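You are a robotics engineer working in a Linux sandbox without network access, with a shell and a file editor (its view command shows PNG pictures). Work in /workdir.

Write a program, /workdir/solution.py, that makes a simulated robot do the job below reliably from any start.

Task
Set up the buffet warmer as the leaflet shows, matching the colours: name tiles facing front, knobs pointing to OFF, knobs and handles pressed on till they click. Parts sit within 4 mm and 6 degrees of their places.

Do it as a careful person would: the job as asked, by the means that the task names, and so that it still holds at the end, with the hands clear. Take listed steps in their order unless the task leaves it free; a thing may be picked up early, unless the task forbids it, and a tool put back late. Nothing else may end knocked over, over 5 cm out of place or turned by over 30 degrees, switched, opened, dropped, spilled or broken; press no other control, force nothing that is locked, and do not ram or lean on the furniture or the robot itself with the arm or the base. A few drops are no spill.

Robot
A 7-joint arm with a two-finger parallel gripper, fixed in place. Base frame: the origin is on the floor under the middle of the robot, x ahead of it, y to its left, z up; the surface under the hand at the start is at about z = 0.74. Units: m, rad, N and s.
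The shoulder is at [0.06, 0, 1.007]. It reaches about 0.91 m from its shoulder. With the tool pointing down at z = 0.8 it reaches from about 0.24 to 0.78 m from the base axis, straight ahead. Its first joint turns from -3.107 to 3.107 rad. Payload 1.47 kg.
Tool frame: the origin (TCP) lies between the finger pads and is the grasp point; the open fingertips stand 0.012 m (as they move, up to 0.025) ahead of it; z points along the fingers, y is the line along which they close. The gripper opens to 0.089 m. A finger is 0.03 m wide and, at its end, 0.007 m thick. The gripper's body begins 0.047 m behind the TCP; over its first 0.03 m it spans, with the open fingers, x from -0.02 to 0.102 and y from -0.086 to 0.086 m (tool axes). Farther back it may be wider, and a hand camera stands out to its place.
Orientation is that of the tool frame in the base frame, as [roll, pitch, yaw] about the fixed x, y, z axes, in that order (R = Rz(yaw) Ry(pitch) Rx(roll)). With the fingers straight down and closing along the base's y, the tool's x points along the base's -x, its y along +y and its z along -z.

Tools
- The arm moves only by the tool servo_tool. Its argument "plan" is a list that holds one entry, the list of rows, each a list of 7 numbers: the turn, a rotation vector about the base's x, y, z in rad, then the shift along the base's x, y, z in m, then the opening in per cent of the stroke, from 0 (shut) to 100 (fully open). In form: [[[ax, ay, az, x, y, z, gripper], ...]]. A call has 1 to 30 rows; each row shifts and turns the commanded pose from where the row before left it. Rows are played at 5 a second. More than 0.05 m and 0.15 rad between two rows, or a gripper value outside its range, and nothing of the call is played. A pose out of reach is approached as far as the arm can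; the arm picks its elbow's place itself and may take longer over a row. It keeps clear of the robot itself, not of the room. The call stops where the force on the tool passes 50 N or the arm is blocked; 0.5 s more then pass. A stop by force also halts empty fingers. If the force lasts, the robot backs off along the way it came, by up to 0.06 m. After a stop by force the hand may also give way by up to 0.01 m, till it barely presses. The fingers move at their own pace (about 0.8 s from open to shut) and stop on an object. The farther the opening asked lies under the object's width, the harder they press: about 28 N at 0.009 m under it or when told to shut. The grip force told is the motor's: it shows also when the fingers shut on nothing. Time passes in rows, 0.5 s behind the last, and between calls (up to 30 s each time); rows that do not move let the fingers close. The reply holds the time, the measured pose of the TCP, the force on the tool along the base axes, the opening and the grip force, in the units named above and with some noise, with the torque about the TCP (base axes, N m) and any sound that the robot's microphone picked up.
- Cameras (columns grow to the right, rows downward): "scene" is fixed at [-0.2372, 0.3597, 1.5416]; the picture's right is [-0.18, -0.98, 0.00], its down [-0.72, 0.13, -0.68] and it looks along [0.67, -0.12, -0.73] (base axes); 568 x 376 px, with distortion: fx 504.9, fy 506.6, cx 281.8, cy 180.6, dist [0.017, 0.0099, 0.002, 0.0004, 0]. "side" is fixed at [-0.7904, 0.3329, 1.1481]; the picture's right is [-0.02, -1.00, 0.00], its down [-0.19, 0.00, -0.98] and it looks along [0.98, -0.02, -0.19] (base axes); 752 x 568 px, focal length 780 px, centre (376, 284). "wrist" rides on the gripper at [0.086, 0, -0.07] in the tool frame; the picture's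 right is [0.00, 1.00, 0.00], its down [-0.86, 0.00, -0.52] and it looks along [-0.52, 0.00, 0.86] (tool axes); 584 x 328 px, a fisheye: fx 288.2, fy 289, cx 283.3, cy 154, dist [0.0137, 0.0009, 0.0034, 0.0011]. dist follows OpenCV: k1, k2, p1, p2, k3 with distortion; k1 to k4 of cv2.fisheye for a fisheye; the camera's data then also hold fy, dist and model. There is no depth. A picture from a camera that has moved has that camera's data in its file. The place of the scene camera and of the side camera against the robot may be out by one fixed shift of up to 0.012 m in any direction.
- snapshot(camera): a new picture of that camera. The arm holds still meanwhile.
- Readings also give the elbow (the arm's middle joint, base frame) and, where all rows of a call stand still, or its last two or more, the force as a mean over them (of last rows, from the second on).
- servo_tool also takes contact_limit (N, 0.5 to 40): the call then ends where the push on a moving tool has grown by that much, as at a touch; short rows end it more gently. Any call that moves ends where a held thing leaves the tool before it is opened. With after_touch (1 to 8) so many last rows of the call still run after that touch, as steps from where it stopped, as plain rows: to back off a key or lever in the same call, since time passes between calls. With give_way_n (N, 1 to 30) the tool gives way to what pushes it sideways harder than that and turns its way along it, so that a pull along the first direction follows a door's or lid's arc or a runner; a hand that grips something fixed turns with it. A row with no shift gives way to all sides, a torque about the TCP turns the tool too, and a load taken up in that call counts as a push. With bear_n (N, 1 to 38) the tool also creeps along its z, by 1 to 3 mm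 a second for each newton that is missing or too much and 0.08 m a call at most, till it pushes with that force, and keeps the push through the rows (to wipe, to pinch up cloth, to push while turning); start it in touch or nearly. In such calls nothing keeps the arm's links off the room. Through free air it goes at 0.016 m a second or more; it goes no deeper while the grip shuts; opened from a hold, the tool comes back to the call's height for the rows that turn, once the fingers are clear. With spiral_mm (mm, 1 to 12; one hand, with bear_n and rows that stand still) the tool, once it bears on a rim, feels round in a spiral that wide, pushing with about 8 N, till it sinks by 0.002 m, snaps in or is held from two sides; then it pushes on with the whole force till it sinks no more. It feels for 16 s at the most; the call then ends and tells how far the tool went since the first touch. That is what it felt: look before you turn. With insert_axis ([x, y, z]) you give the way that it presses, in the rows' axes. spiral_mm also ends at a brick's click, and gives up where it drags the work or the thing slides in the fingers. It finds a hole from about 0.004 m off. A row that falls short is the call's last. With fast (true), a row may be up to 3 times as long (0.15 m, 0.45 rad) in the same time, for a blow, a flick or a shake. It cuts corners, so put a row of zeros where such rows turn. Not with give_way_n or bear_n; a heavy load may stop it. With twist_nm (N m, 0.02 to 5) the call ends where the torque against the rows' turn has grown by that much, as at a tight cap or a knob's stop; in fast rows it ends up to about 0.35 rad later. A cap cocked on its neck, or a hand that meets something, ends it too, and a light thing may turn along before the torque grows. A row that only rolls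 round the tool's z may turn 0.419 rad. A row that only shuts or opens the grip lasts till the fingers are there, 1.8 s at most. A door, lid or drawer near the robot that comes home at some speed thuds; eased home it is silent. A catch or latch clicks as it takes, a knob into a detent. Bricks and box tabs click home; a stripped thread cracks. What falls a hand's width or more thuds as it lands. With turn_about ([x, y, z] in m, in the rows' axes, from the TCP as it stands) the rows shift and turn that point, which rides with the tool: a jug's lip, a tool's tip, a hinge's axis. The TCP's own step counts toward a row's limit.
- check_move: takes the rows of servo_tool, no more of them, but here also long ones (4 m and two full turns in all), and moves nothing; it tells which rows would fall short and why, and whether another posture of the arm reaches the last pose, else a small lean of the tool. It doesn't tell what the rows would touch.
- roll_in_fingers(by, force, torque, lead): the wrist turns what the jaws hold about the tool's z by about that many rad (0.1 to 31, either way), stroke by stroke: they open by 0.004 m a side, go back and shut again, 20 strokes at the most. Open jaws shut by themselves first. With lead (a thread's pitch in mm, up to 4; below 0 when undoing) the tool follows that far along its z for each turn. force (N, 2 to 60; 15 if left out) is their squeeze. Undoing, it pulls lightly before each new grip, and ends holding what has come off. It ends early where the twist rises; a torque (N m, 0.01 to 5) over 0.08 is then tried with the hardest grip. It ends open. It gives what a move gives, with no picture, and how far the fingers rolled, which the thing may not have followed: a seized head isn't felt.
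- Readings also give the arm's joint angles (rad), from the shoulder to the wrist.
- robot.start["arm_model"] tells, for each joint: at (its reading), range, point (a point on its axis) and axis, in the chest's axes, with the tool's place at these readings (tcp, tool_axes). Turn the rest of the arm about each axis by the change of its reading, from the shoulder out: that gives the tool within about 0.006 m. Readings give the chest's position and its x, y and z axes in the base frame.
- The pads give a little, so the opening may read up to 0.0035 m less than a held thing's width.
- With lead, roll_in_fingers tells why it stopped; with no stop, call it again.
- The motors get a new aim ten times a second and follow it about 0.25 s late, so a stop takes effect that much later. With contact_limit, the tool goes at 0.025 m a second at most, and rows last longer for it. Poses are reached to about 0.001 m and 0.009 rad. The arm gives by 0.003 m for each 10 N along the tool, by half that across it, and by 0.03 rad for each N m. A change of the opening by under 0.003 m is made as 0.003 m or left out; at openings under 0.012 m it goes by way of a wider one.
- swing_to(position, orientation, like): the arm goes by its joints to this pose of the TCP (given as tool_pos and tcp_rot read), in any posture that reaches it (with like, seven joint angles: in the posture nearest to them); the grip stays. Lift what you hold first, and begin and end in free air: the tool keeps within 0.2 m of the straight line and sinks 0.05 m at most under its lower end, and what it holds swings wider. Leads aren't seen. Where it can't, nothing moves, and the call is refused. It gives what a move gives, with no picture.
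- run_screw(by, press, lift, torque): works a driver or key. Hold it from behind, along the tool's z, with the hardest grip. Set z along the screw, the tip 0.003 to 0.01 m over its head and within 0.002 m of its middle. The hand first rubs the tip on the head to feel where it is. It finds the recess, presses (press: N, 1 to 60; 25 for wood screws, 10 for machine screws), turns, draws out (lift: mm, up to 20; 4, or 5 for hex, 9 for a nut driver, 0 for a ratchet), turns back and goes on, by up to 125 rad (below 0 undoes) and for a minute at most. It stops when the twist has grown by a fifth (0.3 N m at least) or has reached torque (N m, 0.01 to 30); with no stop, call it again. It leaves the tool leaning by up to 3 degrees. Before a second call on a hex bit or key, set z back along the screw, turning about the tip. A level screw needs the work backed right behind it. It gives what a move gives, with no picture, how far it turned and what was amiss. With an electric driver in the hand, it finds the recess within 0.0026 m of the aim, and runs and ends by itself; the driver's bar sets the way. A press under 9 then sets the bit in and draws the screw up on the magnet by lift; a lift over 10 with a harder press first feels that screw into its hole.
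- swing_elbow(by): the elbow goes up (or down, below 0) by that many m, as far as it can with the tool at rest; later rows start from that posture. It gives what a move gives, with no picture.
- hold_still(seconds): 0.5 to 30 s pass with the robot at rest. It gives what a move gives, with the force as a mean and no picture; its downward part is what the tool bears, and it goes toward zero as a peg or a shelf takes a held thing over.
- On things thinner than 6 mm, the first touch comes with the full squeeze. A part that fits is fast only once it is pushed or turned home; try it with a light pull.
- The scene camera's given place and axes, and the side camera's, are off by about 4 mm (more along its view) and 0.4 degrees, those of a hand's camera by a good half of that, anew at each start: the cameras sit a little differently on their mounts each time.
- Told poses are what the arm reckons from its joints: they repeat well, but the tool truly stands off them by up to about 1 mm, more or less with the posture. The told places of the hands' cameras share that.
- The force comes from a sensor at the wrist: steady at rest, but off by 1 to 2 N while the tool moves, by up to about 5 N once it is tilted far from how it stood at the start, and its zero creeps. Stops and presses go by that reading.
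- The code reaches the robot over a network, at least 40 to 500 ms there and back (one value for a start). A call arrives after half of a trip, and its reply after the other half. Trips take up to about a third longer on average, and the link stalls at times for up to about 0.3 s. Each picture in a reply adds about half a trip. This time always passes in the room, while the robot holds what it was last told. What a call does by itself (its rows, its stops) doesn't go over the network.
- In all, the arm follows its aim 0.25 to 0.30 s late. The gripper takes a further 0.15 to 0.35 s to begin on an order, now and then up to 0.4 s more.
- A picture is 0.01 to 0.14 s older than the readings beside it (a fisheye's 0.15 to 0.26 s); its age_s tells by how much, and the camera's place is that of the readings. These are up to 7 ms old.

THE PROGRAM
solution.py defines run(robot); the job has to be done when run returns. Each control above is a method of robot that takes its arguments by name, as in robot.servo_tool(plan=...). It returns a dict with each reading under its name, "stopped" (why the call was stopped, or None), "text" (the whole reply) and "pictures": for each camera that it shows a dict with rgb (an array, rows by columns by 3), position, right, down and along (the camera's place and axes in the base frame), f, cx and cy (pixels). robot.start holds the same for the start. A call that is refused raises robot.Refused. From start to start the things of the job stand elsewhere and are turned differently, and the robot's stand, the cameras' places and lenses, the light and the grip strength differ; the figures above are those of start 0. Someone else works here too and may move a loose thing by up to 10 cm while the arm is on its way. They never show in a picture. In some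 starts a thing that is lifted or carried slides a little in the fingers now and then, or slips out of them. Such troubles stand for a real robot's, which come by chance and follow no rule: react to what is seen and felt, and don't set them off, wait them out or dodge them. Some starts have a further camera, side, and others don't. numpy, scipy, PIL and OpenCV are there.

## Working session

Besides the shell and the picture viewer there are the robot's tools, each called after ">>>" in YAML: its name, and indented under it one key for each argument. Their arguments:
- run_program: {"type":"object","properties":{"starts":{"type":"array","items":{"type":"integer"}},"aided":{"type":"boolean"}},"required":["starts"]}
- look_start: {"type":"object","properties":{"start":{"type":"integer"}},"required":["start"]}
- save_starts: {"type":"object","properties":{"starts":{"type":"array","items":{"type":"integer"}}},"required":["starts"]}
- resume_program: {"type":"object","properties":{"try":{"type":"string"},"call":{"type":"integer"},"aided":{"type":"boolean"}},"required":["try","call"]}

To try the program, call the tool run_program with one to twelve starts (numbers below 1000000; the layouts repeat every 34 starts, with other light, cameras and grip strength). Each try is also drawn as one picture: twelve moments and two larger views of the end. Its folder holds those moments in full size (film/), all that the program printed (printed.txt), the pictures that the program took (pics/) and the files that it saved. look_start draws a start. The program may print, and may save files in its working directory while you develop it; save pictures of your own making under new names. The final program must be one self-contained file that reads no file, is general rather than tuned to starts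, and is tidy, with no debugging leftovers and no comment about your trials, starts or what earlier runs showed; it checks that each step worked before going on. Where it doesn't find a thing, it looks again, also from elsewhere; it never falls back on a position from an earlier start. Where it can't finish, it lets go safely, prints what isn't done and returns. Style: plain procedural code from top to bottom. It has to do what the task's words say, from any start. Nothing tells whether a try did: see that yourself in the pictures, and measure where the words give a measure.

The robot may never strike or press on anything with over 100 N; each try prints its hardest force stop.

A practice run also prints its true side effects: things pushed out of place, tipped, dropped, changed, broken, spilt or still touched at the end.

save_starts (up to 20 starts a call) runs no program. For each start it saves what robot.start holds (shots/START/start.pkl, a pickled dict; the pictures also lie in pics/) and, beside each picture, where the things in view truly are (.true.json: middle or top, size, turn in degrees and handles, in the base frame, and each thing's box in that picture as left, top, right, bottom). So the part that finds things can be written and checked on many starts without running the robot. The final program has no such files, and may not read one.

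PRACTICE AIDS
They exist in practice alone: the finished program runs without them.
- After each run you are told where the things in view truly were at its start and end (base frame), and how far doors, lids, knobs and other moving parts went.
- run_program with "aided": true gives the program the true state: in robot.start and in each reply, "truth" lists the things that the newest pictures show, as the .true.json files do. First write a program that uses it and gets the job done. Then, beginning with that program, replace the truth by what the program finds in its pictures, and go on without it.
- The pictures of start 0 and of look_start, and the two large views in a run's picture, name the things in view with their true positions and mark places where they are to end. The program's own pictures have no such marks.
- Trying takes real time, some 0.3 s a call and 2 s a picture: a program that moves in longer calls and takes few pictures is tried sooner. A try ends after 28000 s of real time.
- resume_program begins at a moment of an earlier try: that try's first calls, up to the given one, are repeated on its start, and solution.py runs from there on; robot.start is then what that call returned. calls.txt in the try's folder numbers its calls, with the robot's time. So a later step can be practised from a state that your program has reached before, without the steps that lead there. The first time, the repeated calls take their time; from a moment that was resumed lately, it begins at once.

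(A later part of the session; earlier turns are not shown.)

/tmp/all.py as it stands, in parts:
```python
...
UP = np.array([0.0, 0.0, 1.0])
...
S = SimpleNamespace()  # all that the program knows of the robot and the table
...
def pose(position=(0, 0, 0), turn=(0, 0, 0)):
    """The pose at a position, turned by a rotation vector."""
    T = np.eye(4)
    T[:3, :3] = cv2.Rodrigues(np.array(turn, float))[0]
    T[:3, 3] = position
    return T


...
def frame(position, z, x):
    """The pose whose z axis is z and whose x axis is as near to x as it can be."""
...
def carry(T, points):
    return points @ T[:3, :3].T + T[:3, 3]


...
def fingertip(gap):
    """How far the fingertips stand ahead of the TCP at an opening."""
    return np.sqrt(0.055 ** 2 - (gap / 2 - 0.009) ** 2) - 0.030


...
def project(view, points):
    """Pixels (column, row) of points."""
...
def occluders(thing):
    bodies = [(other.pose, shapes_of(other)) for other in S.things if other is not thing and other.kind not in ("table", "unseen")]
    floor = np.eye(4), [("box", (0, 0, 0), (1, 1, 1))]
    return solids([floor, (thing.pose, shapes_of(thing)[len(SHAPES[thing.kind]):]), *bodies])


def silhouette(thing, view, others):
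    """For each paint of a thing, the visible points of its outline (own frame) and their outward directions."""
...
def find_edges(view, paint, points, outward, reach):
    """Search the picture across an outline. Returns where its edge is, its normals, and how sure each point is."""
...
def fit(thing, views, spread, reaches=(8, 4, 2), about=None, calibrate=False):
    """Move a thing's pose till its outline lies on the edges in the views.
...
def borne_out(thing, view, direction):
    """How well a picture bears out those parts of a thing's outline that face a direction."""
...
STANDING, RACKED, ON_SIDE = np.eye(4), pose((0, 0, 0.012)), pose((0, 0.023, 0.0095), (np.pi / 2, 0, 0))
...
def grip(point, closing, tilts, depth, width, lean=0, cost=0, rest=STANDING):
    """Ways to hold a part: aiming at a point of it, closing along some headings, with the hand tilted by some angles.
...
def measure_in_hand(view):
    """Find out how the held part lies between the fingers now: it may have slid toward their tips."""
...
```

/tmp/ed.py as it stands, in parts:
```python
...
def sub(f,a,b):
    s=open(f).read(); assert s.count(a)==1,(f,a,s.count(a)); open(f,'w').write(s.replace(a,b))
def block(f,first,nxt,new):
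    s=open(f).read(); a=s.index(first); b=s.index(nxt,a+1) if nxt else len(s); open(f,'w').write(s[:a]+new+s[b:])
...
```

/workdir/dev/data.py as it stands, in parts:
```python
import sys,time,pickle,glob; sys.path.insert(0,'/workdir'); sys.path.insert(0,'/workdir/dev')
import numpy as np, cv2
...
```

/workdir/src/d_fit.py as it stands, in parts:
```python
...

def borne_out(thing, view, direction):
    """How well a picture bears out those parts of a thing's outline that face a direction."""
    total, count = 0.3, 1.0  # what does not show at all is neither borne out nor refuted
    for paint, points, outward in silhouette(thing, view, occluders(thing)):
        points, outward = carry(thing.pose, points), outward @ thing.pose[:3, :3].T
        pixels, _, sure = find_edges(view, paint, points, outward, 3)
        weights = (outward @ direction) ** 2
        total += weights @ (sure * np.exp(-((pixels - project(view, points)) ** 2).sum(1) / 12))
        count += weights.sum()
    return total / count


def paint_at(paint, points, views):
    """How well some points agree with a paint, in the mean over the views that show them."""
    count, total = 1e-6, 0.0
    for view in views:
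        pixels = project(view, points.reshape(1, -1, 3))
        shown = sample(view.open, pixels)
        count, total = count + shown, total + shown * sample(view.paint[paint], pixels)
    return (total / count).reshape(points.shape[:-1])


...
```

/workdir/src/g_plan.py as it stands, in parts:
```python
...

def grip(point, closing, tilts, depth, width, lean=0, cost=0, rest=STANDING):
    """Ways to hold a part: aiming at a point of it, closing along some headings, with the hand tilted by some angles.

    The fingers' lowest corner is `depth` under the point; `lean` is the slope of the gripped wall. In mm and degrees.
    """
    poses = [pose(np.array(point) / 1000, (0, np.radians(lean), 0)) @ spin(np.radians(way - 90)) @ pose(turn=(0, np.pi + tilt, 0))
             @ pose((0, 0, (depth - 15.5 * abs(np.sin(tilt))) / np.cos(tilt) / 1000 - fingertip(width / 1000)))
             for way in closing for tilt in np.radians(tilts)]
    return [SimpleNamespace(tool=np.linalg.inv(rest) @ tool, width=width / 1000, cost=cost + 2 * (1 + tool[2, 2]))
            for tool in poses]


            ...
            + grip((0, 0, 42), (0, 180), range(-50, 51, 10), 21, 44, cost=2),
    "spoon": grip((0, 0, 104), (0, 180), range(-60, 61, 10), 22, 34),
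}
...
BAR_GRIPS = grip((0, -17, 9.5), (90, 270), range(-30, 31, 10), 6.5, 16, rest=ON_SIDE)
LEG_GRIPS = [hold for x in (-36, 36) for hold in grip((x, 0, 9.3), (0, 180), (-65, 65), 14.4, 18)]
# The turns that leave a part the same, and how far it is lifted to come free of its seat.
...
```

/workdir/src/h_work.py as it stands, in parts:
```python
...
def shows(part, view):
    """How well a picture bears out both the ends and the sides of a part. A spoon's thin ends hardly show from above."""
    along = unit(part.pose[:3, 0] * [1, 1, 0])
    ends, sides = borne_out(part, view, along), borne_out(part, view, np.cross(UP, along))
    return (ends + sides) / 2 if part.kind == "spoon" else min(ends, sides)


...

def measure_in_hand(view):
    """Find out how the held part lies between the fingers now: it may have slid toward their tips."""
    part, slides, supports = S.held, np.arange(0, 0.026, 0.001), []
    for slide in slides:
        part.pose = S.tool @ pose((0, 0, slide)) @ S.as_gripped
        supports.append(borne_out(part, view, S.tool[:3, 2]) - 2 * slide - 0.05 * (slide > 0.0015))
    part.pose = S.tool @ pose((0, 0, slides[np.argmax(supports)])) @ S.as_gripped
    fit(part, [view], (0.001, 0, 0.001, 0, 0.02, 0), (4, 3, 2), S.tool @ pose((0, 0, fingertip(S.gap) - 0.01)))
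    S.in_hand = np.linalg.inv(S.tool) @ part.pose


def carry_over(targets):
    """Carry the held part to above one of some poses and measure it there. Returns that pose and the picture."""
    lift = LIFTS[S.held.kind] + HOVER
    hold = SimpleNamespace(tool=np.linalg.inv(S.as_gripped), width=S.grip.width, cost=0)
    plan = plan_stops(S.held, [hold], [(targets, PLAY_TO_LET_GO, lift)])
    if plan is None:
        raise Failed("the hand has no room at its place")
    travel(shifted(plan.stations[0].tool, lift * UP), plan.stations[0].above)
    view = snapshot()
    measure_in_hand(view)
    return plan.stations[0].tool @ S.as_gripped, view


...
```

View /workdir/view/a.png

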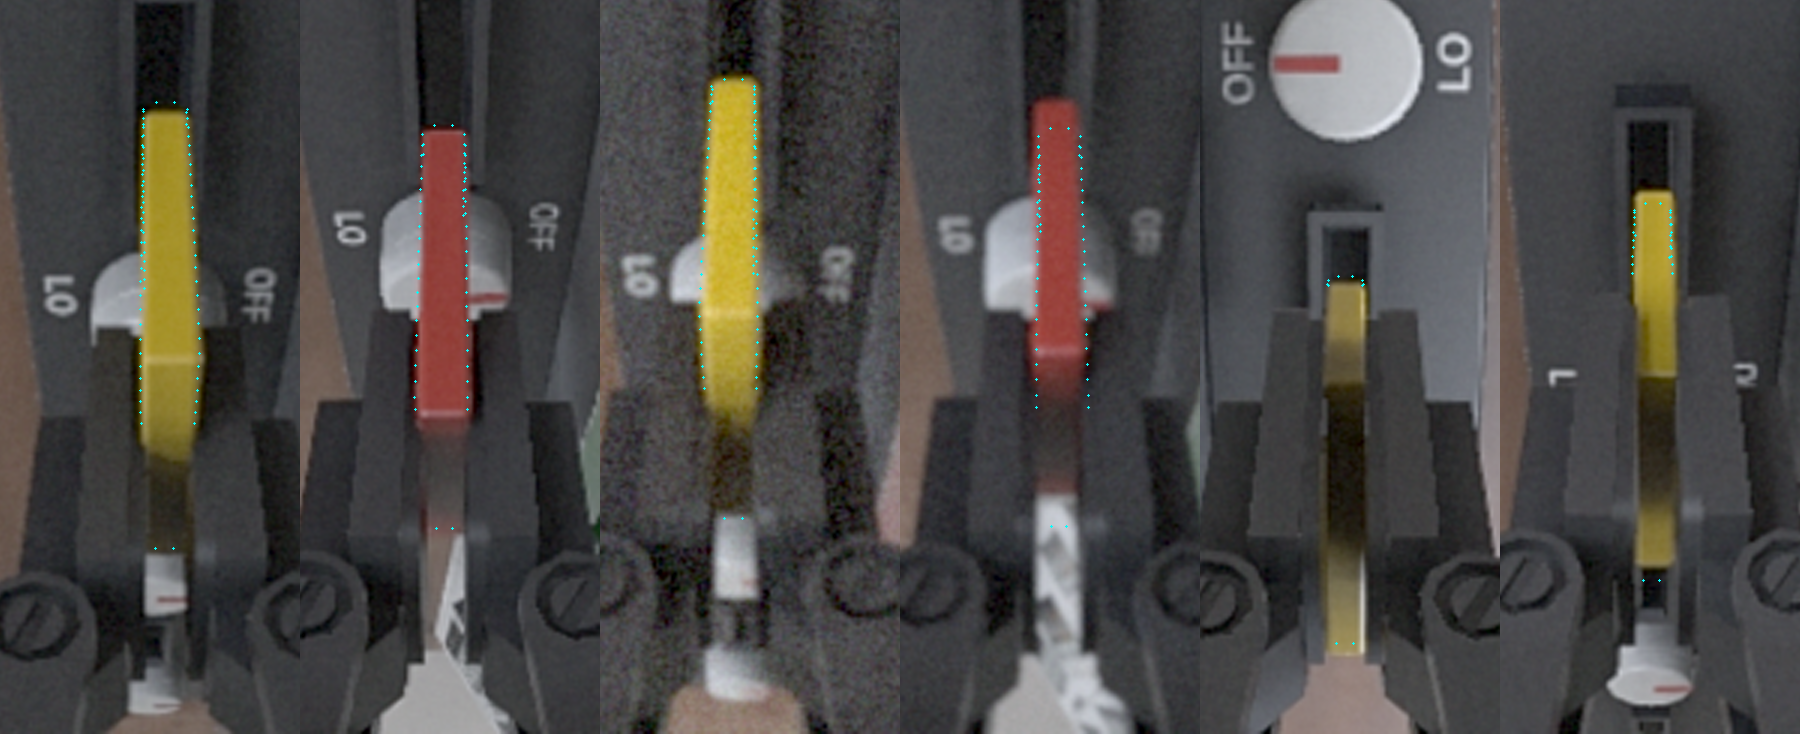

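```bash
cd /workdir; cp -r src /tmp/src_016; cat dev/ed.py; cat > /tmp/e1.py <<'E'
import sys; sys.path.insert(0,'/workdir/dev')
from ed import *
block(D,'def borne_out','def paint_at','''def borne_out(thing, view, directions):
    """For each of some directions, how well a picture bears out the part of a thing's outline that faces that way."""
    total, count = np.full(len(directions), 0.15), 0.5  # what does not show at all is neither borne out nor refuted
    for paint, points, outward in silhouette(thing, view, occluders(thing)):
        points, outward = carry(thing.pose, points), outward @ thing.pose[:3, :3].T
        pixels, _, sure = find_edges(view, paint, points, outward, 3)
        weights = np.maximum(np.array(directions) @ outward.T, 0) ** 2
        total += weights @ (sure * np.exp(-((pixels - project(view, points)) ** 2).sum(1) / 12))
        count += weights.sum(1)
    return total / count


''')
sub(H,'''    ends, sides = borne_out(part, view, along), borne_out(part, view, np.cross(UP, along))
''','''    ends, sides = borne_out(part, view, (along, -along, np.cross(UP, along), np.cross(along, UP))).reshape(2, 2).mean(1)
''')
block(H,'def measure_in_hand','def carry_over','''def measure_in_hand(view):
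    """Find out how the held part lies between the fingers now: it may have slid toward their tips, or turned."""
    part, slides, supports = S.held, np.arange(-0.002, 0.026, 0.001), []
    for slide in slides:
        part.pose = S.tool @ pose((0, 0, slide)) @ S.as_gripped
        ahead, behind = borne_out(part, view, (S.tool[:3, 2], -S.tool[:3, 2]))
        supports.append(0.75 * ahead + 0.25 * behind - 2 * abs(slide) - 0.05 * (abs(slide) > 0.0015))
    part.pose = S.tool @ pose((0, 0, max(slides[np.argmax(supports)], 0))) @ S.as_gripped
    up, (roll, twist) = part.pose[:3, 2], S.grip.loose
    pads = frame(carry(S.tool, np.array([0, 0, fingertip(S.gap) - 0.01])), up, np.cross(S.tool[:3, 1], up))
    fit(part, [view], (0.001, 0, 0.001, roll, 0.02, twist), (4, 3, 2), pads)
    S.in_hand = np.linalg.inv(S.tool) @ part.pose


''')
sub(G,"cost=0, rest=STANDING):","cost=0, rest=STANDING, loose=(0, 0)):")
sub(G,"cost=cost + 2 * (1 + tool[2, 2]))","cost=cost + 2 * (1 + tool[2, 2]), loose=loose)")
sub(G,"range(-60, 61, 10), 22, 34),","range(-60, 61, 10), 22, 34, loose=(0, 0.15)),")
sub(G,"(-65, 65), 14.4, 18)]","(-65, 65), 14.4, 18, loose=(0, 0.05))]")
E
python /tmp/e1.py; cd dev; python bench_hand.py | cut -c1-150
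```

```text
import re
def sub(f,a,b):
    s=open(f).read(); assert s.count(a)==1,(f,a,s.count(a)); open(f,'w').write(s.replace(a,b))
def block(f,first,nxt,new):
    s=open(f).read(); a=s.index(first); b=s.index(nxt,a+1) if nxt else len(s); open(f,'w').write(s[:a]+new+s[b:])
A,B,C,D,E,F,G,H=['/workdir/src/'+x+'.py' for x in 'a_head b_arm c_cam d_fit e_search f_survey g_plan h_work'.split()]
015_start12 13 handle slid [ 0.1  0.  -0.1] [-0.  0. -0.]
015_start15 13 handle slid [ 0.2  0.  -0.1] [-0. -0.  0.]
015_start15 17 handle slid [-0.4 -0.  -0.2] [ 0.   0.1 -0. ]
015_start17 13 handle slid [ 0.  0. -0.] [-0. -0.  0.]
015_start19 13 handle slid [ 0.1 -0.  -0. ] [-0. -0. -0.]
015_start2 13 handle slid [ 0.4 -0.   0.3] [-0.   0.3 -0. ]
015_start2 17 handle slid [ 0. -0.  6.] [-0.  0.  0.]
015_start20 13 handle slid [ 0.1 -0.   0.8] [-0.  0. -0.]
015_start20 17 handle slid [0. 0. 3.] [ 0. -0. -0.]
015_start27 22 handle slid [ 0.2  0.  -0. ] [ 0. -0. -0.]
015_start27 26 handle slid [-0.5  0.  -0.4] [ 0.  -0.2  0. ]
015_start27 83 spoon true slide [-1.4  0.   0.1] tilt 1 err [-1.  -0.   0.4] yaw 6.8 !
015_start27 87 spoon true slide [-0.4 -0.2  0.9] tilt 0 err [-0.5 -0.2  0.5] yaw 5.0 !
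015_start27 91 spoon true slide [-0.3  0.4 -0.5] tilt 0 err [-0.1  0.4 -0.2] yaw 3.3 !
015_start3 13 handle slid [ 0.4 -0.   1.1] [-0.   0.1  0. ]
015_start30 13 handle slid [ 0.4 -0.   1.1] [ 0.   0.3 -0. ]
015_start30 17 handle slid [-0.2  0.  -0. ] [-0.  -0.1 -0. ]
015_start30 25 knob true slide [ 0.7 -0.6 -0.5] tilt 0 err [ 0.5 -0.6 -2.6] yaw 0.9 !
015_start41 13 handle slid [-0.  0.  3.] [0. 0. 0.]
015_start41 17 handle slid [-0.2 -0.  -0.1] [ 0.  -0.1 -0. ]
015_start41 41 crock true slide [-0.9  1.3  3.4] tilt 0 err [-1.5  1.3  1.3] yaw 0.0 
015_start41 57 tile true slide [-0.1  1.2  0.4] tilt 0 err [-0.2  1.2  0.3] yaw 6.0 !
015_start41 58 tile true slide [0.1 0.3 0.2] tilt 1 err [-0.   0.3  0.1] yaw 6.1 !
015_start41 64 tile true slide [ 0.2 -0.6  3.1] tilt 2 err [ 0.1 -0.6  0. ] yaw 0.1 
015_start47 13 handle slid [ 0.5 -0.   7. ] [ 0.  -0.2  0. ]
015_start47 17 handle slid [0.1 0.  1. ] [-0.  0. -0.]
015_start6 13 handle slid [-0.2  0.  -0.1] [ 0.  -0.1 -0. ]
016_start12 13 handle slid [ 0.1 -0.  -0.4] [ 0.  -0.1 -0. ]
016_start12 18 handle slid [0.  0.4 0. ] [-0.9 -0.3  0. ]
016_start12 21 handle slid [-0.3 -0.1 -0.3] [-0.  -0.   0.4]
016_start12 29 handle slid [0.  0.2 0. ] [-0.8 -0.3 -0. ]
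016_start12 32 handle slid [-0.4 -0.1 -0.2] [0.  0.  0.4]
016_start15 13 handle slid [-0.3 -0.  -0.2] [ 0.  -0.1 -0. ]
016_start15 17 handle slid [-0.3 -0.  -0.3] [-0.  -0.3  0. ]
016_start17 13 handle slid [-0.4  0.   0. ] [ 0.   0.1 -0. ]
016_start19 13 handle slid [0.5 0.  3.9] [ 0.   0.2 -0. ]
016_start19 18 handle slid [0.  0.1 1. ] [-0.3 -0.1  0. ]
016_start19 21 handle slid [ 0.3 -0.1  2.8] [ 0.1 -0.   0.5]
016_start2 13 handle slid [-0.1 -0.   0.8] [-0. -0. -0.]
016_start2 17 handle slid [ 0.1 -0.  10. ] [-0.  0. -0.]
016_start20 13 handle slid [ 0.5 -0.   1.1] [-0.  -0.3 -0. ]
016_start20 17 handle slid [0.1 0.  2.8] [-0. -0.  0.]
016_start20 42 crock true slide [-1.4  0.3 -2.3] tilt 1 err [-1.3  0.3 -2.2] yaw 0.0 !
016_start20 72 tile true slide [-2.5 -0.4  0.9] tilt 1 err [-2.5 -0.4  0.9] yaw 0.4 !
016_start20 78 tile true slide [-2.1  0.5  0.4] tilt 1 err [-2.1  0.5  0.4] yaw 0.4 !
016_start27 13 handle slid [-0.1  0.  -0.1] [-0.  -0.1 -0. ]
016_start27 17 handle slid [ 0.  -0.  -0.2] [-0. -0.  0.]
016_start27 73 spoon true slide [0.4 0.8 0.8] tilt 0 err [0.1 0.8 0.5] yaw 3.5 !
016_start3 13 handle slid [-0.1 -0.  -0.2] [0. 0. 0.]
016_start3 18 handle slid [0.  0.4 1. ] [-0.8 -0.3 -0. ]
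016_start3 21 handle slid [-0.  -0.1 -0.4] [0.2 0.  0.5]
016_start30 13 handle slid [-0.2 -0.  -0.2] [ 0.  -0.2 -0. ]
016_start30 17 handle slid [-0.3  0.  -0.3] [ 0.  -0.1  0. ]
016_start30 54 crock true slide [ 0.2  5.  10.6] tilt 7 err [0.1 5.  6.6] yaw 0.0 !
016_start30 74 tile true slide [ 0.6 -0.2  5.4] tilt 3 err [ 0.6 -0.2 -2.7] yaw -0.1 !
016_start30 82 spoon true slide [2.2 1.6 1.2] tilt 1 err [ 2.1  1.6 -0. ] yaw -0.7 !
016_start30 86 spoon true slide [-1.5 -1.6  0.1] tilt 0 err [-1.3 -1.2 -0.1] yaw -7.0 !
016_start30 91 spoon true slide [-2.1 -0.3  0.2] tilt 3 err [-2.1 -0.2  0.2] yaw 12.9 !
016_start41 13 handle slid [0.1 0.  0. ] [-0.  0. -0.]
016_start41 17 handle slid [ 0.3 -0.   6.9] [ 0.  -0.1  0. ]
016_start41 54 lid true slide [-1.6  0.9  5.1] tilt 0 err [-0.9  0.9  1.1] yaw 0.0 
016_start41 82 spoon true slide [-1.2 -0.4 -0.5] tilt 1 err [-1.1  0.  -1.5] yaw 23.7 !
016_start41 85 spoon true slide [-3.2  0.4 -1.7] tilt 3 err [-3.1  0.5 -1.7] yaw 21.2 !
016_start47 13 handle slid [-0.3 -0.   2.9] [-0.  -0.1 -0. ]
016_start47 17 handle slid [0.3 0.  0.2] [-0. -0.  0.]
016_start47 33 crock true slide [ 0. -0.  5.] tilt 0 err [-0.  -0.  -0.2] yaw 0.0 
016_start6 13 handle slid [ 0.1 -0.   3.9] [-0. -0.  0.]
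016_start6 18 handle slid [-0.  -0.5  1. ] [-0.  -0.3 -0. ]
016_start6 25 handle slid [0.  0.1 7.8] [ 0.   0.  -0.3]
016_start6 28 handle slid [0.2 0.  2. ] [ 0.2 -0.  -0.2]
knob 41 median [ 0.1  0.1 -0.   0.6] rms [0.7 0.6 0.8 0.9]
crock 36 median [0.2 0.2 0.4 0. ] rms [0.7 1.  1.  0. ]
lid 36 median [ 0.4  0.  -0.1  0. ] rms [0.8 0.8 0.5 0. ]
tile 38 median [ 0.   0.  -0.1  0.1] rms [1.  0.4 0.7 1.1]
spoon 22 median [-0.4  0.1  0.1  2. ] rms [1.2 0.6 0.8 2.7]
```

```bash
cd /workdir; for k in spoon tile; do echo $k; for f in runs/01[56]*/log.txt; do awk -v k=$k '/TAKE/{on=($3==k)} on&&/TRUE in hand/{h=$(NF-2)} on&&/SITS/&&!d{s=$0; sub(/.*\] \[/,"",s)} on&&/TRUE placed/{printf "(%s -> %s t%s | %s) ",h,$(NF-2),$NF,s}' $f; done; echo; done; for s in 2 41 47 30; do awk '/TAKE/{on=($3=="handle")} on&&/slid|above/{printf "%s ",$0}' runs/016_start$s/log.txt | sed 's/F \[[^]]*\] off \[[^]]*\]//g; s/  */ /g'; echo; done
```

```text
spoon
(6.1 -> 0.1 t0 |  0.3  0.3 -0.1]) (7.2 -> 6.1 t0 | 0.1 0.3 0.3]) (4.1 -> 3.1 t0 | -0.1  0.7  0.5]) (0.3 -> -0.5 t0 | -0.   0.8  1.1]) (0.6 -> -0.5 t0 |  0.1  0.2 -0.2]) (0.7 -> 0.5 t0 | 0.1 0.3 0.7]) (-0.1 -> -0.4 t0 |  0.2 -0.2 -0.1]) (-0.3 -> -0.4 t0 |  0.2 -0.1  0.2]) (-0.2 -> -0.4 t0 |  0.1  0.1 -0. ]) (0.1 -> -0.8 t0 |  0.1 -0.  -0.5]) (-0.4 -> 0.2 t0 | 0.1 0.1 0.1]) (-0.9 -> -0.8 t0 |  0.   0.4 -0.5]) (-0.4 -> -0.1 t0 | 0.4 0.4 0. ]) (-0.6 -> -0.8 t0 |  0.4  0.1 -0.6]) (-1.4 -> -1.8 t0 |  0.2  0.1 -0.5]) (20.1 -> 90.1 t5 |  0.2  0.1 -0.5]) (-0.3 -> -0.2 t0 |  0.2  0.  -0.1]) (-0.4 -> -0.2 t0 | -0.1  0.1 -0.2]) (0.1 -> -0.2 t0 | -0.   0.2  0.1]) 
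tile
(-0.2 -> -0.3 t0 | -0.3 -0.4  0.1]) (0.0 -> -0.3 t0 | 0.1 0.1 0.3]) (-0.2 -> -0.3 t0 | -0.8  0.1  0. ]) (0.6 -> 0.1 t0 | -0.  -0.1  0.2]) (0.1 -> 0.1 t0 | -0.4 -0.   0.3]) (0.1 -> 0.1 t0 | -0.7  0.   0.1]) (-0.5 -> -0.1 t0 | -0.2  0.  -0.1]) (0.1 -> 0.2 t0 | -0.6 -0.  -0.4]) (0.3 -> -0.5 t0 | -0.1 -0.  -0.2]) (0.2 -> -0.5 t0 | -0.1  0.1  0.4]) (0.4 -> 0.5 t0 | -0.2  0.1 -0. ]) (-0.1 -> -0.3 t0 | -0.6 -0.   0.2]) (-0.4 -> -0.3 t0 | -3.2 -0.2 -0.3]) (-0.1 -> -0.3 t0 | -3.4 -0.1 -0.3]) (-0.3 -> -0.2 t0 |  0.6 -0.3  0.3]) (-0.1 -> 0.2 t0 | -0.3 -0.2  0.4]) (0.4 -> 0.2 t0 | -0.   0.1  0.6]) (0.2 -> 0.2 t0 | -0.2  0.   0.4]) (-0.0 -> -0.1 t0 |  0.2  0.2 -0.5]) (-0.1 -> -0.1 t0 | -0.1 -0.1  0.3]) (-0.2 -> -0.1 t0 | -0.4 -0.1  0.5]) (-0.2 -> 0.2 t0 | -0.1 -0.2  0.1]) (0.2 -> 0.2 t0 | -0.3  0.   0.1]) (0.2 -> 0.2 t0 | 0.8 0.2 0.2]) (-0.1 -> -0.2 t0 |  0.3  0.1 -0. ]) (-0.5 -> -0.2 t0 | -0.2  0.   0.2]) (-0.4 -> -0.2 t0 | -0.2  0.2 -0.2]) 
 slid [-0.1 -0. 0.8] above -0.2 slid [0.1 0. 0.1] above 10.7 above 10.6 above 10.6 above 0.7 
 slid [ 0.1 -0. 0. ] above 0.1 slid [ 0.5 -0. 6. ] above 1.7 above 12.4 above 2.4 
 slid [-0.3 0. 2.9] above 0.9 slid [0.1 0. 1. ] above 9.0 above 10.4 above 6.5 above 10.6 above 4.4 
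 slid [-0.2 -0. -0.2] above 9.5 above 10.1 above 10.0 above 10.1 above 0.3 slid [-0.3 -0. -0.3] above 0.3 
```

```bash
cd /workdir && cat mk && wc -l src/*.py && cat src/a_head.py src/b_arm.py
```

```text
#!/bin/sh
# mk [dev run file]
cd /workdir
if [ -n "$1" ]; then cat src/*.py dev/hooks.py $1 > solution.py; else cat src/*.py > solution.py; fi
cd /tmp && python -c "import sys; sys.path.insert(0,'/workdir'); import solution"
  133 src/a_head.py
  292 src/b_arm.py
  114 src/c_cam.py
  204 src/d_fit.py
  107 src/e_search.py
  112 src/f_survey.py
   92 src/g_plan.py
  346 src/h_work.py
 1400 total
"""Set up the buffet warmer as its leaflet shows.

The hand camera finds the warmer and the parts. Each part is then looked at again, picked up, measured in
the fingers, set into its place and checked: handles, knobs, crocks, lids, name tiles, spoons.
Poses are 4 x 4 matrices in the base frame; lengths are in metres.
"""
from functools import lru_cache
from types import SimpleNamespace

import cv2
import numpy as np
from scipy.optimize import least_squares
from scipy.spatial.transform import Rotation

UP = np.array([0.0, 0.0, 1.0])
TABLE_HEIGHT = 0.74
STROKE = 0.089

S = SimpleNamespace()  # all that the program knows of the robot and the table


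class Failed(Exception):
    """A step did not work; the message says why."""


# ---------------------------------------------------------------- shapes

# Solids are (form, centre, half sizes) in mm, in the frame of their thing: origin under its middle, x to the
# right, y to the back, z up, as it stands on the finished warmer.
WELLS = (-125, 0, 125)
SHAPES = {
    "warmer": [("box", (0, 0, 38), (215, 62, 38)), ("box", (0, -94, 16), (215, 32.5, 16))]
              + [("box", (x - 27, -95, 39), (27, 8, 7)) for x in WELLS]
              + [("box", (x, 72, 56), (11, 10, 20)) for x in WELLS]
              + [("disc", (x + 30, -95, 38), (3, 3, 6)) for x in WELLS]
              + [("disc", (x, y, 81), (4, 4, 5)) for x in (-200, 200) for y in (-36, 36)],
    "handle": [("box", (0, 0, 40), (45, 8.5, 8))] + [("disc", (x, 0, 16), (9.5, 9.5, 16)) for x in (-36, 36)],
    "knob": [("disc", (0, 0, 10), (15, 15, 10))],
    "crock": [("disc", (0, 0, 38), (48, 48, 38))],
    "lid": [("disc", (0, 0, 13), (49.5, 49.5, 2)), ("disc", (0, 0, 39), (14.5, 14.5, 8)),
            ("disc", (0, 0, 23), (9, 9, 8)), ("disc", (0, 0, 8), (41, 41, 8))],
    "tile": [("box", (0, 0, 22), (22, 3, 22))],
    "spoon": [("box", (0, 0, 42), (6, 3, 42)), ("bowl", (0, 0, 104), (17, 3.5, 24))],
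    "tile rack": [("box", (0, 0, -6), (38, 23, 6)), ("box", (0, 0, 7), (27, 8, 7))],
    "spoon rack": [("box", (0, 0, -6), (31, 23, 6)), ("box", (0, 0, 15), (11, 8, 15))],
    "leaflet": [("box", (0, 65, 151), (212, 65, 152))],
    "table": [("box", (0, 0, -500), (2000, 2000, 500)), ("box", (0, 740, 0), (2000, 500, 2000))],  # with the wall
    "unseen": [("box", (0, 0, 70), (2000, 2000, 70))],
}

LONG = ("handle", "tile", "spoon")  # the parts whose outline tells how they are turned
CLICKING = ("handle", "knob")

# What a camera sees of each thing: (paint, heights at which it is searched for, radius of its edges, solids).
# The paint "own" is the thing's colour.
COLOURS = ("yellow", "red", "green")
PAINTS = (*COLOURS, "light", "dark", "grey", "slate", "wood")
LOOKS = {
    "warmer": [("dark", (75,), 0, [("disc", (x, 0, 75.7), (49.2, 49.2, 0)) for x in WELLS]),
               ("light", (75,), 0, [("box", (0, 0, 75.7), (215, 62, 0))])],
    "handle": [("slate", (44,), 2.5, [("box", (0, 0, 39.9), (44.9, 8.5, 7.8))]
                + [("disc", (x, 0, z), (r, r, h)) for x in (-36, 36) for z, r, h in ((7, 9.6, 7), (24, 8.6, 15))])],
    "knob": [("light", (20,), 0, [("disc", (0, 0, 20.3), (14, 14, 0))]), ("grey", (), 2, [("disc", (0, 0, 10.1), (15, 15, 10.1))])],
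    "crock": [("own", (76,), 0, [("disc", (0, 0, 76.3), (48, 48, 0))]),
              ("light", (76,), 0, [("disc", (0, 0, 76.3), (43.5, 43.5, 0))])],
    "lid": [("light", (12,), 0, [("disc", (0, 0, 11.5), (49.5, 49.5, 0.6))]),
            ("dark", (45,), 1, [("disc", (0, 0, 38.6), (14.4, 14.4, 8.2)), ("disc", (0, 0, 26), (10.6, 10.6, 9))])],
    "tile": [("own", (24, 39), 0.5, SHAPES["tile"])],
    "spoon": [("own", (60, 104), 0, [("box", (0, 0, 42), (5.9, 1.7, 42)), ("bowl", (0, -2.7, 104.2), (17, 1.8, 24)),
                                     ("bowl", (0, -0.5, 104.2), (13, 3.8, 18))])],
    "leaflet": [("light", (6,), 0, [("box", (0, 0, 151), (212, 0.5, 152))])],
    "table": [("wood", (0,), 0, [("box", (0, 0, 0), (619, 235, 0))])],
}


# ---------------------------------------------------------------- poses

def unit(v):
    return v / (np.linalg.norm(v, axis=-1, keepdims=True) + 1e-12)


def pose(position=(0, 0, 0), turn=(0, 0, 0)):
    """The pose at a position, turned by a rotation vector."""
    T = np.eye(4)
    T[:3, :3] = cv2.Rodrigues(np.array(turn, float))[0]
    T[:3, 3] = position
    return T


def spin(angle):
    return pose(turn=(0, 0, angle))


def frame(position, z, x):
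    """The pose whose z axis is z and whose x axis is as near to x as it can be."""
    z = unit(np.array(z, float))
    x = unit(x - z * np.dot(x, z))
    T = pose(position)
    T[:3, :3] = np.column_stack([x, np.cross(z, x), z])
    return T


def shifted(T, step):
    return pose(step) @ T


def carry(T, points):
    return points @ T[:3, :3].T + T[:3, 3]


def difference(A, B):
    """The shift and the turn (base axes) that lead from pose A to pose B."""
    return B[:3, 3] - A[:3, 3], Rotation.from_matrix(B[:3, :3] @ A[:3, :3].T).as_rotvec()


def between(A, B, share):
    step, turn = difference(A, B)
    T = pose(turn=turn * share) @ A
    T[:3, 3] = A[:3, 3] + step * share
    return T


def heading(v):
    return np.arctan2(v[1], v[0])


def new_thing(kind, where, colour=None):
    return SimpleNamespace(kind=kind, pose=where, colour=colour, place=None, racked=False)


def shapes_of(thing):
    return SHAPES[thing.kind] + (SHAPES[thing.kind + " rack"] if thing.racked else [])


# ---------------------------------------------------------------- kinematics

def load_arm(start):
    model, chest = start["arm_model"], np.array(start["chest position"])
    axes = np.array(model["tool_axes"])
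    S.arm = SimpleNamespace(at=np.array(model["at"]), axes=unit(np.array(model["axis"])),
                            points=np.array(model["point"]) + chest,
                            tool=frame(model["tcp"] + chest, axes[2], axes[0]),
                            low=np.array(model["range"])[:, 0] + 0.08, high=np.array(model["range"])[:, 1] - 0.08)
    S.arm.low[3] = 0.62  # the arm is at full stretch a little below this elbow angle
    S.arm.low[4], S.arm.high[4] = -2.0, 2.0  # a flipped wrist sweeps widely when it turns back
    S.shoulder = S.arm.points[0]


def forward(q):
    """Tool poses, joint points and joint axes for rows of joint angles."""
    T, points, axes = np.tile(np.eye(4), (len(q), 1, 1)), [], []
    for angle, point, axis in zip((q - S.arm.at).T, S.arm.points, S.arm.axes):
        points.append(T[:, :3, :3] @ point + T[:, :3, 3])
        axes.append(T[:, :3, :3] @ axis)
        joint = np.tile(np.eye(4), (len(q), 1, 1))
        joint[:, :3, :3] = Rotation.from_rotvec(np.outer(angle, axis)).as_matrix()
        joint[:, :3, 3] = point - joint[:, :3, :3] @ point
        T = T @ joint
    return T @ S.arm.tool, np.stack(points, 1), np.stack(axes, 1)


def inverse(goals, q, relax=0):
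    """Joint angles for the goal poses, found from q on, and whether they reach them.

    For the first `relax` rounds the posture also drifts to one with the elbow up and the wrist unrolled.
    """
    q = np.array(q, float)
    for k in range(relax + 14):
        T, points, axes = forward(q)
        turn = Rotation.from_matrix(goals[:, :3, :3] @ T[:, :3, :3].transpose(0, 2, 1)).as_rotvec()
        error = np.hstack([goals[:, :3, 3] - T[:, :3, 3], 0.3 * turn])
        J = np.concatenate([np.cross(axes, T[:, None, :3, 3] - points), 0.3 * axes], 2)
        drift = -q * [0, 0, 0.3, 0, 0.1, 0, 0] * (k < relax)
        drift[:, 6] -= np.sign(q[:, 6]) * np.maximum(abs(q[:, 6]) - 2.4, 0) * (k < relax)
        missing = error - np.einsum("nij,ni->nj", J, drift)
        damped = J.transpose(0, 2, 1) @ J + (1e-3 if k < relax / 2 else 2e-5) * np.eye(6)
        step = drift + (J @ np.linalg.solve(damped, missing[..., None]))[..., 0]
        q += step / np.maximum(abs(step).max(1, keepdims=True) / 0.35, 1)
        q = np.clip(q, S.arm.low, S.arm.high)
    return q, np.linalg.norm(error, axis=1) < 0.0005


def strain(q):
    """How awkward postures are: elbow aside or stretched or folded, wrist rolled, joints near their ends."""
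    near_end = np.maximum(0.35 - np.minimum(q - S.arm.low, S.arm.high - q), 0).sum(-1)
    return (0.5 * q[..., 2] ** 2 + 0.4 * q[..., 4] ** 2 + 0.08 * q[..., 6] ** 2 + 4 * near_end
            + 3 * np.maximum(0.25 - q[..., 5], 0) + 4 * np.maximum(-0.7 - q[..., 1], 0) + 4 * np.maximum(q[..., 3] - 2.7, 0))


def postures(goals):
    """The easiest posture for each goal pose, and its strain (infinite where the pose is out of reach)."""
    goals = np.array(goals)
    offset = goals[:, :3, 3] - 0.2 * goals[:, :3, 2] - S.shoulder
    bearing = np.arctan2(offset[:, 1], offset[:, 0])
    roll = (bearing - np.arctan2(goals[:, 1, 1], goals[:, 0, 1]) + np.pi / 2) % (2 * np.pi) - np.pi
    seeds = []
    for bend, aside in ((1.0, 0), (-0.7, 0), (1.0, -0.6), (1.0, 0.6)):
        seed = np.tile([0, 0.2, aside, 1.9, 0, bend, 0], (len(goals), 1))
        seed[:, 0], seed[:, 6] = bearing - aside, roll if aside == 0 else np.where(abs(roll) > 2.4, 4 * aside, roll)
        seeds.append(seed)
    q, reached = inverse(np.tile(goals, (len(seeds), 1, 1)), np.vstack(seeds), relax=30)
    cost = np.where(reached, strain(q), np.inf).reshape(len(seeds), -1)
    best, each = cost.argmin(0), np.arange(len(goals))
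    return q.reshape(len(seeds), -1, 7)[best, each], cost[best, each]


def follow(q, goal):
    """The postures along the straight way from posture q to a goal pose, or None if the arm cannot follow it."""
    start = forward(q[None])[0][0]
    step, turn = difference(start, goal)
    count = int(max(np.linalg.norm(step) / 0.025, np.linalg.norm(turn) / 0.2)) + 1
    way = [q]
    for k in range(1, count + 1):
        after, reached = inverse(between(start, goal, k / count)[None], way[-1][None])
        if not reached[0] or abs(after[0] - way[-1]).max() > 0.6:
            return None
        way.append(after[0])
    return np.array(way)


# ---------------------------------------------------------------- clearance

def box_points(centre, half, spacing):
    """Points all over the faces of a box."""
    axes = [np.linspace(-h, h, int(np.ceil(2 * h / spacing)) + 1) for h in half]
    grid = np.stack(np.meshgrid(*axes), -1).reshape(-1, 3)
    return grid[(abs(grid) >= np.array(half) - 1e-9).any(1)] + centre


def fingertip(gap):
    """How far the fingertips stand ahead of the TCP at an opening."""
    return np.sqrt(0.055 ** 2 - (gap / 2 - 0.009) ** 2) - 0.030


def finger_boxes(gap):
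    """(centre, half sizes) of the pads, finger backs, finger joints and knuckles in the tool frame."""
    tip, boxes = fingertip(gap), []
    span = np.interp(gap, (0, 0.027, 0.049, STROKE), (0.052, 0.064, 0.072, 0.086))
    back = np.interp(gap, (0, 0.027, 0.049, STROKE), (0.042, 0.048, 0.056, 0.072))
    for side in (-1, 1):
        joint = np.array([0, side * (gap / 2 + 0.011), tip - 0.05])
        knuckle = np.array([0, side * (span - 0.008), -back])
        boxes += [((0, side * (gap / 2 + 0.0035), tip - 0.02), (0.0155, 0.0035, 0.02)),
                  ((0, side * (gap / 2 + 0.0105), tip - 0.025), (0.009, 0.0035, 0.015)),
                  (joint, (0.0155, 0.0075, 0.009)), ((joint + knuckle) / 2, (0.009, 0.011, 0.009)),
                  (knuckle, (0.009, 0.008, 0.008))]
    return boxes


@lru_cache(maxsize=64)
def hand_points(gap):
    """Points over the hand in the tool frame, and the room that each should have around it."""
    body = [((0.007, 0, -0.064), (0.027, 0.052, 0.018)), ((0, 0, -0.13), (0.036, 0.052, 0.048)),
            ((-0.043, 0, -0.099), (0.013, 0.026, 0.019)), ((0.091, 0, -0.083), (0.017, 0.014, 0.017))]
    fingers = np.vstack([box_points(centre, half, 0.011) for centre, half in finger_boxes(gap)])
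    body = np.vstack([box_points(centre, half, 0.015) for centre, half in body])
    return np.vstack([fingers, body]), np.r_[np.zeros(len(fingers)), np.full(len(body), 0.002)]


def part_points(kind):
    """Points over a part, in its own frame."""
    clouds = []
    for form, centre, half in SHAPES[kind]:
        points = box_points((0, 0, 0), half, 12)
        if form == "disc":
            points[:, :2] /= np.maximum(np.hypot(points[:, :1], points[:, 1:2]) / half[0], 1)
        clouds.append((points + centre) / 1000)
    return np.vstack(clouds)


def solids(bodies):
    """Arrays that describe the solids of some bodies, each given as (pose, shapes)."""
    rows = [(where @ pose(np.array(centre) / 1000), np.array(half) / 1000, form == "disc", form == "bowl")
            for where, shapes in bodies for form, centre, half in shapes]
    poses, halves, discs, bowls = (np.array(column) for column in zip(*rows))
    return SimpleNamespace(poses=poses, halves=halves, discs=discs, bowls=bowls)


def obstacles(*but):
    things = [thing for thing in S.things if not any(thing is other for other in (S.held, *but))]
    room = solids([(thing.pose, shapes_of(thing)) for thing in things])
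    room.exact = np.array([thing.kind in ("table", "warmer") for thing in things for _ in shapes_of(thing)])
    return room


def distances(points, room, among=slice(None)):
    """Signed distances from points (columns) to solids (rows)."""
    poses, halves, discs, bowls = room.poses[among], room.halves[among], room.discs[among], room.bowls[among]
    local = (points[None] - poses[:, None, :3, 3]) @ poses[:, :3, :3]
    out = abs(local) - halves[:, None]
    out[discs, :, 0] = np.hypot(local[discs, :, 0], local[discs, :, 1]) - halves[discs, :1]
    out[bowls, :, 0] = np.hypot(local[bowls, :, 0], local[bowls, :, 2] * halves[bowls, :1] / halves[bowls, 2:]) - halves[bowls, :1]
    out[discs, :, 1] = out[bowls, :, 2] = -1
    return np.linalg.norm(np.maximum(out, 0), axis=2) + np.minimum(out.max(2), 0)


def clearance(way, room, hand, trust=1):
    """The least room that hand and forearm have in the postures of a way, up to 0.05.

    The room to the table and the warmer, whose places are well known, counts `trust` times.
    """
    least = 0.05
    for T, joints in zip(*forward(np.atleast_2d(way))[:2]):
        wrist, elbow = joints[4], joints[3]
        arm = [*carry(T, np.array([(0, 0, -0.2), (0, 0, -0.25)])), *(wrist + k * (elbow - wrist) / 4 for k in range(4))]
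        for points, pad in ((carry(T, hand[0]), hand[1]), (np.array(arm), [0.045, 0.045, 0.06, 0.065, 0.07, 0.07])):
            middle = (points.max(0) + points.min(0)) / 2
            near = distances(middle[None], room)[:, 0] < np.linalg.norm(points - middle, axis=1).max() + 0.08
            if near.any():
                gaps = (distances(points, room, near) - pad).min(1)
                least = min(least, (gaps * np.where(room.exact[near], trust, 1)).min())
    return least


def hand_and_load():
    points, pad = hand_points(S.gap)
    if S.held is None:
        return points, pad
    load = carry(S.in_hand, part_points(S.held.kind))
    return np.vstack([points, load]), np.r_[pad, np.zeros(len(load))]


# ---------------------------------------------------------------- moving

def note(reply):
    """Keep the readings of a reply."""
    S.tool = pose(reply["tool_pos"], Rotation.from_euler("xyz", reply["tcp_rot"]).as_rotvec())
    S.joints, S.gap, S.force = np.array(reply["joint angles"]), reply["finger_gap"], np.array(reply["force"])
    S.clicked = S.clicked or "snap" in reply["text"]
    return reply


def play(rows, **options):
    """Play rows of (turn, shift) with the opening last asked for."""
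    rows = [[float(value) for value in (*row, S.opening)] for row in rows]
    return note(S.robot.servo_tool(plan=[rows], **options))


def glide(goal, pace=0.03, rest=0, **options):
    """Move the tool straight to a pose, at most `pace` metres a row. Returns the last reply."""
    step, turn = difference(S.tool, goal)
    count = int(max(np.linalg.norm(step) / pace, np.linalg.norm(turn) / 0.12)) + 1
    rows = [np.r_[turn, step] / count] * count + [np.zeros(6)] * rest
    for first in range(0, len(rows), 30):
        reply = play(rows[first:first + 30], **options)
        if reply["stopped"]:
            break
    return reply


def set_gap(gap):
    S.opening = 100 * min(gap / STROKE, 1)
    return play([np.zeros(6)] * 2)


def swing(q):
    """Go to a posture by the joints, in stages so short that the robot keeps to that way. Returns False if it refuses."""
    stages = np.linspace(S.joints, q, int(abs(q - S.joints)[:6].max() / 1.1) + 2)[1:]
    for stage, T in zip(stages, forward(stages)[0]):
        try:
            reply = S.robot.swing_to(position=T[:3, 3].tolist(), like=stage.tolist(),
                                     orientation=Rotation.from_matrix(T[:3, :3]).as_euler("xyz").tolist())
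        except S.robot.Refused:
            return False
        arrived(note(reply))
    return True


def clear_swing(a, b, room, hand):
    return clearance(np.linspace(a, b, int(abs(a - b).max() / 0.08) + 2), room, hand) > 0.028


def lifted(T, q, level, room, hand):
    """A free pose above T at a level, drawn in toward the shoulder if need be, and the way there from posture q."""
    rise, at_start = max(level - T[2, 3], 0), clearance(q, room, hand)
    inward = unit((S.shoulder - T[:3, 3]) * [1, 1, 0])
    for slant in (0, 0.3, 0.7):
        high = shifted(T, rise * (UP + slant * inward))
        way = follow(q, high)
        if way is not None and clearance(way[-1], room, hand) > 0.03 and clearance(way, room, hand) > min(at_start - 0.002, 0.008):
            return high, way[-1]
    return None, None


def travel(goal, q):
    """Go to a pose and posture by a way that is clear of everything: straight, or else up, across and down."""
    room, hand = obstacles(), hand_and_load()
    at_ends = min(clearance(S.joints, room, hand), clearance(q, room, hand), 0.02)
    way = follow(S.joints, goal)
    if way is not None and abs(way[-1] - q).max() < 0.35 and clearance(way, room, hand) > at_ends - 0.003:
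        return arrived(glide(goal, rest=1))
    for level in TABLE_HEIGHT + np.array([0.16, 0.20, 0.24, 0.28, 0.33, 0.38, 0.45]):
        (start, up), (_, down) = lifted(S.tool, S.joints, level, room, hand), lifted(goal, q, level, room, hand)
        if up is None or down is None or not clear_swing(up, down, room, hand):
            continue
        if start[2, 3] > S.tool[2, 3] + 0.003:
            arrived(glide(start))
        if clear_swing(S.joints, down, room, hand) and swing(down):
            return arrived(glide(goal, rest=1))
    raise Failed("there is no clear way for the arm")


def lose(part, why):
    """Forget a part that is not where it should be, and give up the step; the search for it begins where it last was.

    A rack may have been moved as a whole, so what else is known of it is forgotten too.
    """
    with_it = [thing for thing in S.things if part.racked and (thing.kind, thing.racked) in ((part.kind, True), (part.kind + " rack", False))]
    S.things = [thing for thing in S.things if not any(thing is gone for gone in (part, *with_it))]
    S.held, S.lost_at = None, part.pose[:3, 3]
    raise Failed(why)


def check_grip():
    if S.held is not None:
        S.held.pose = S.tool @ S.in_hand
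        if S.gap < S.grip.width / 2:
            lose(S.held, "it is not in the fingers")


def arrived(reply):
    check_grip()
    if reply["stopped"]:
        raise Failed("the arm was stopped on its way: " + reply["stopped"])
```

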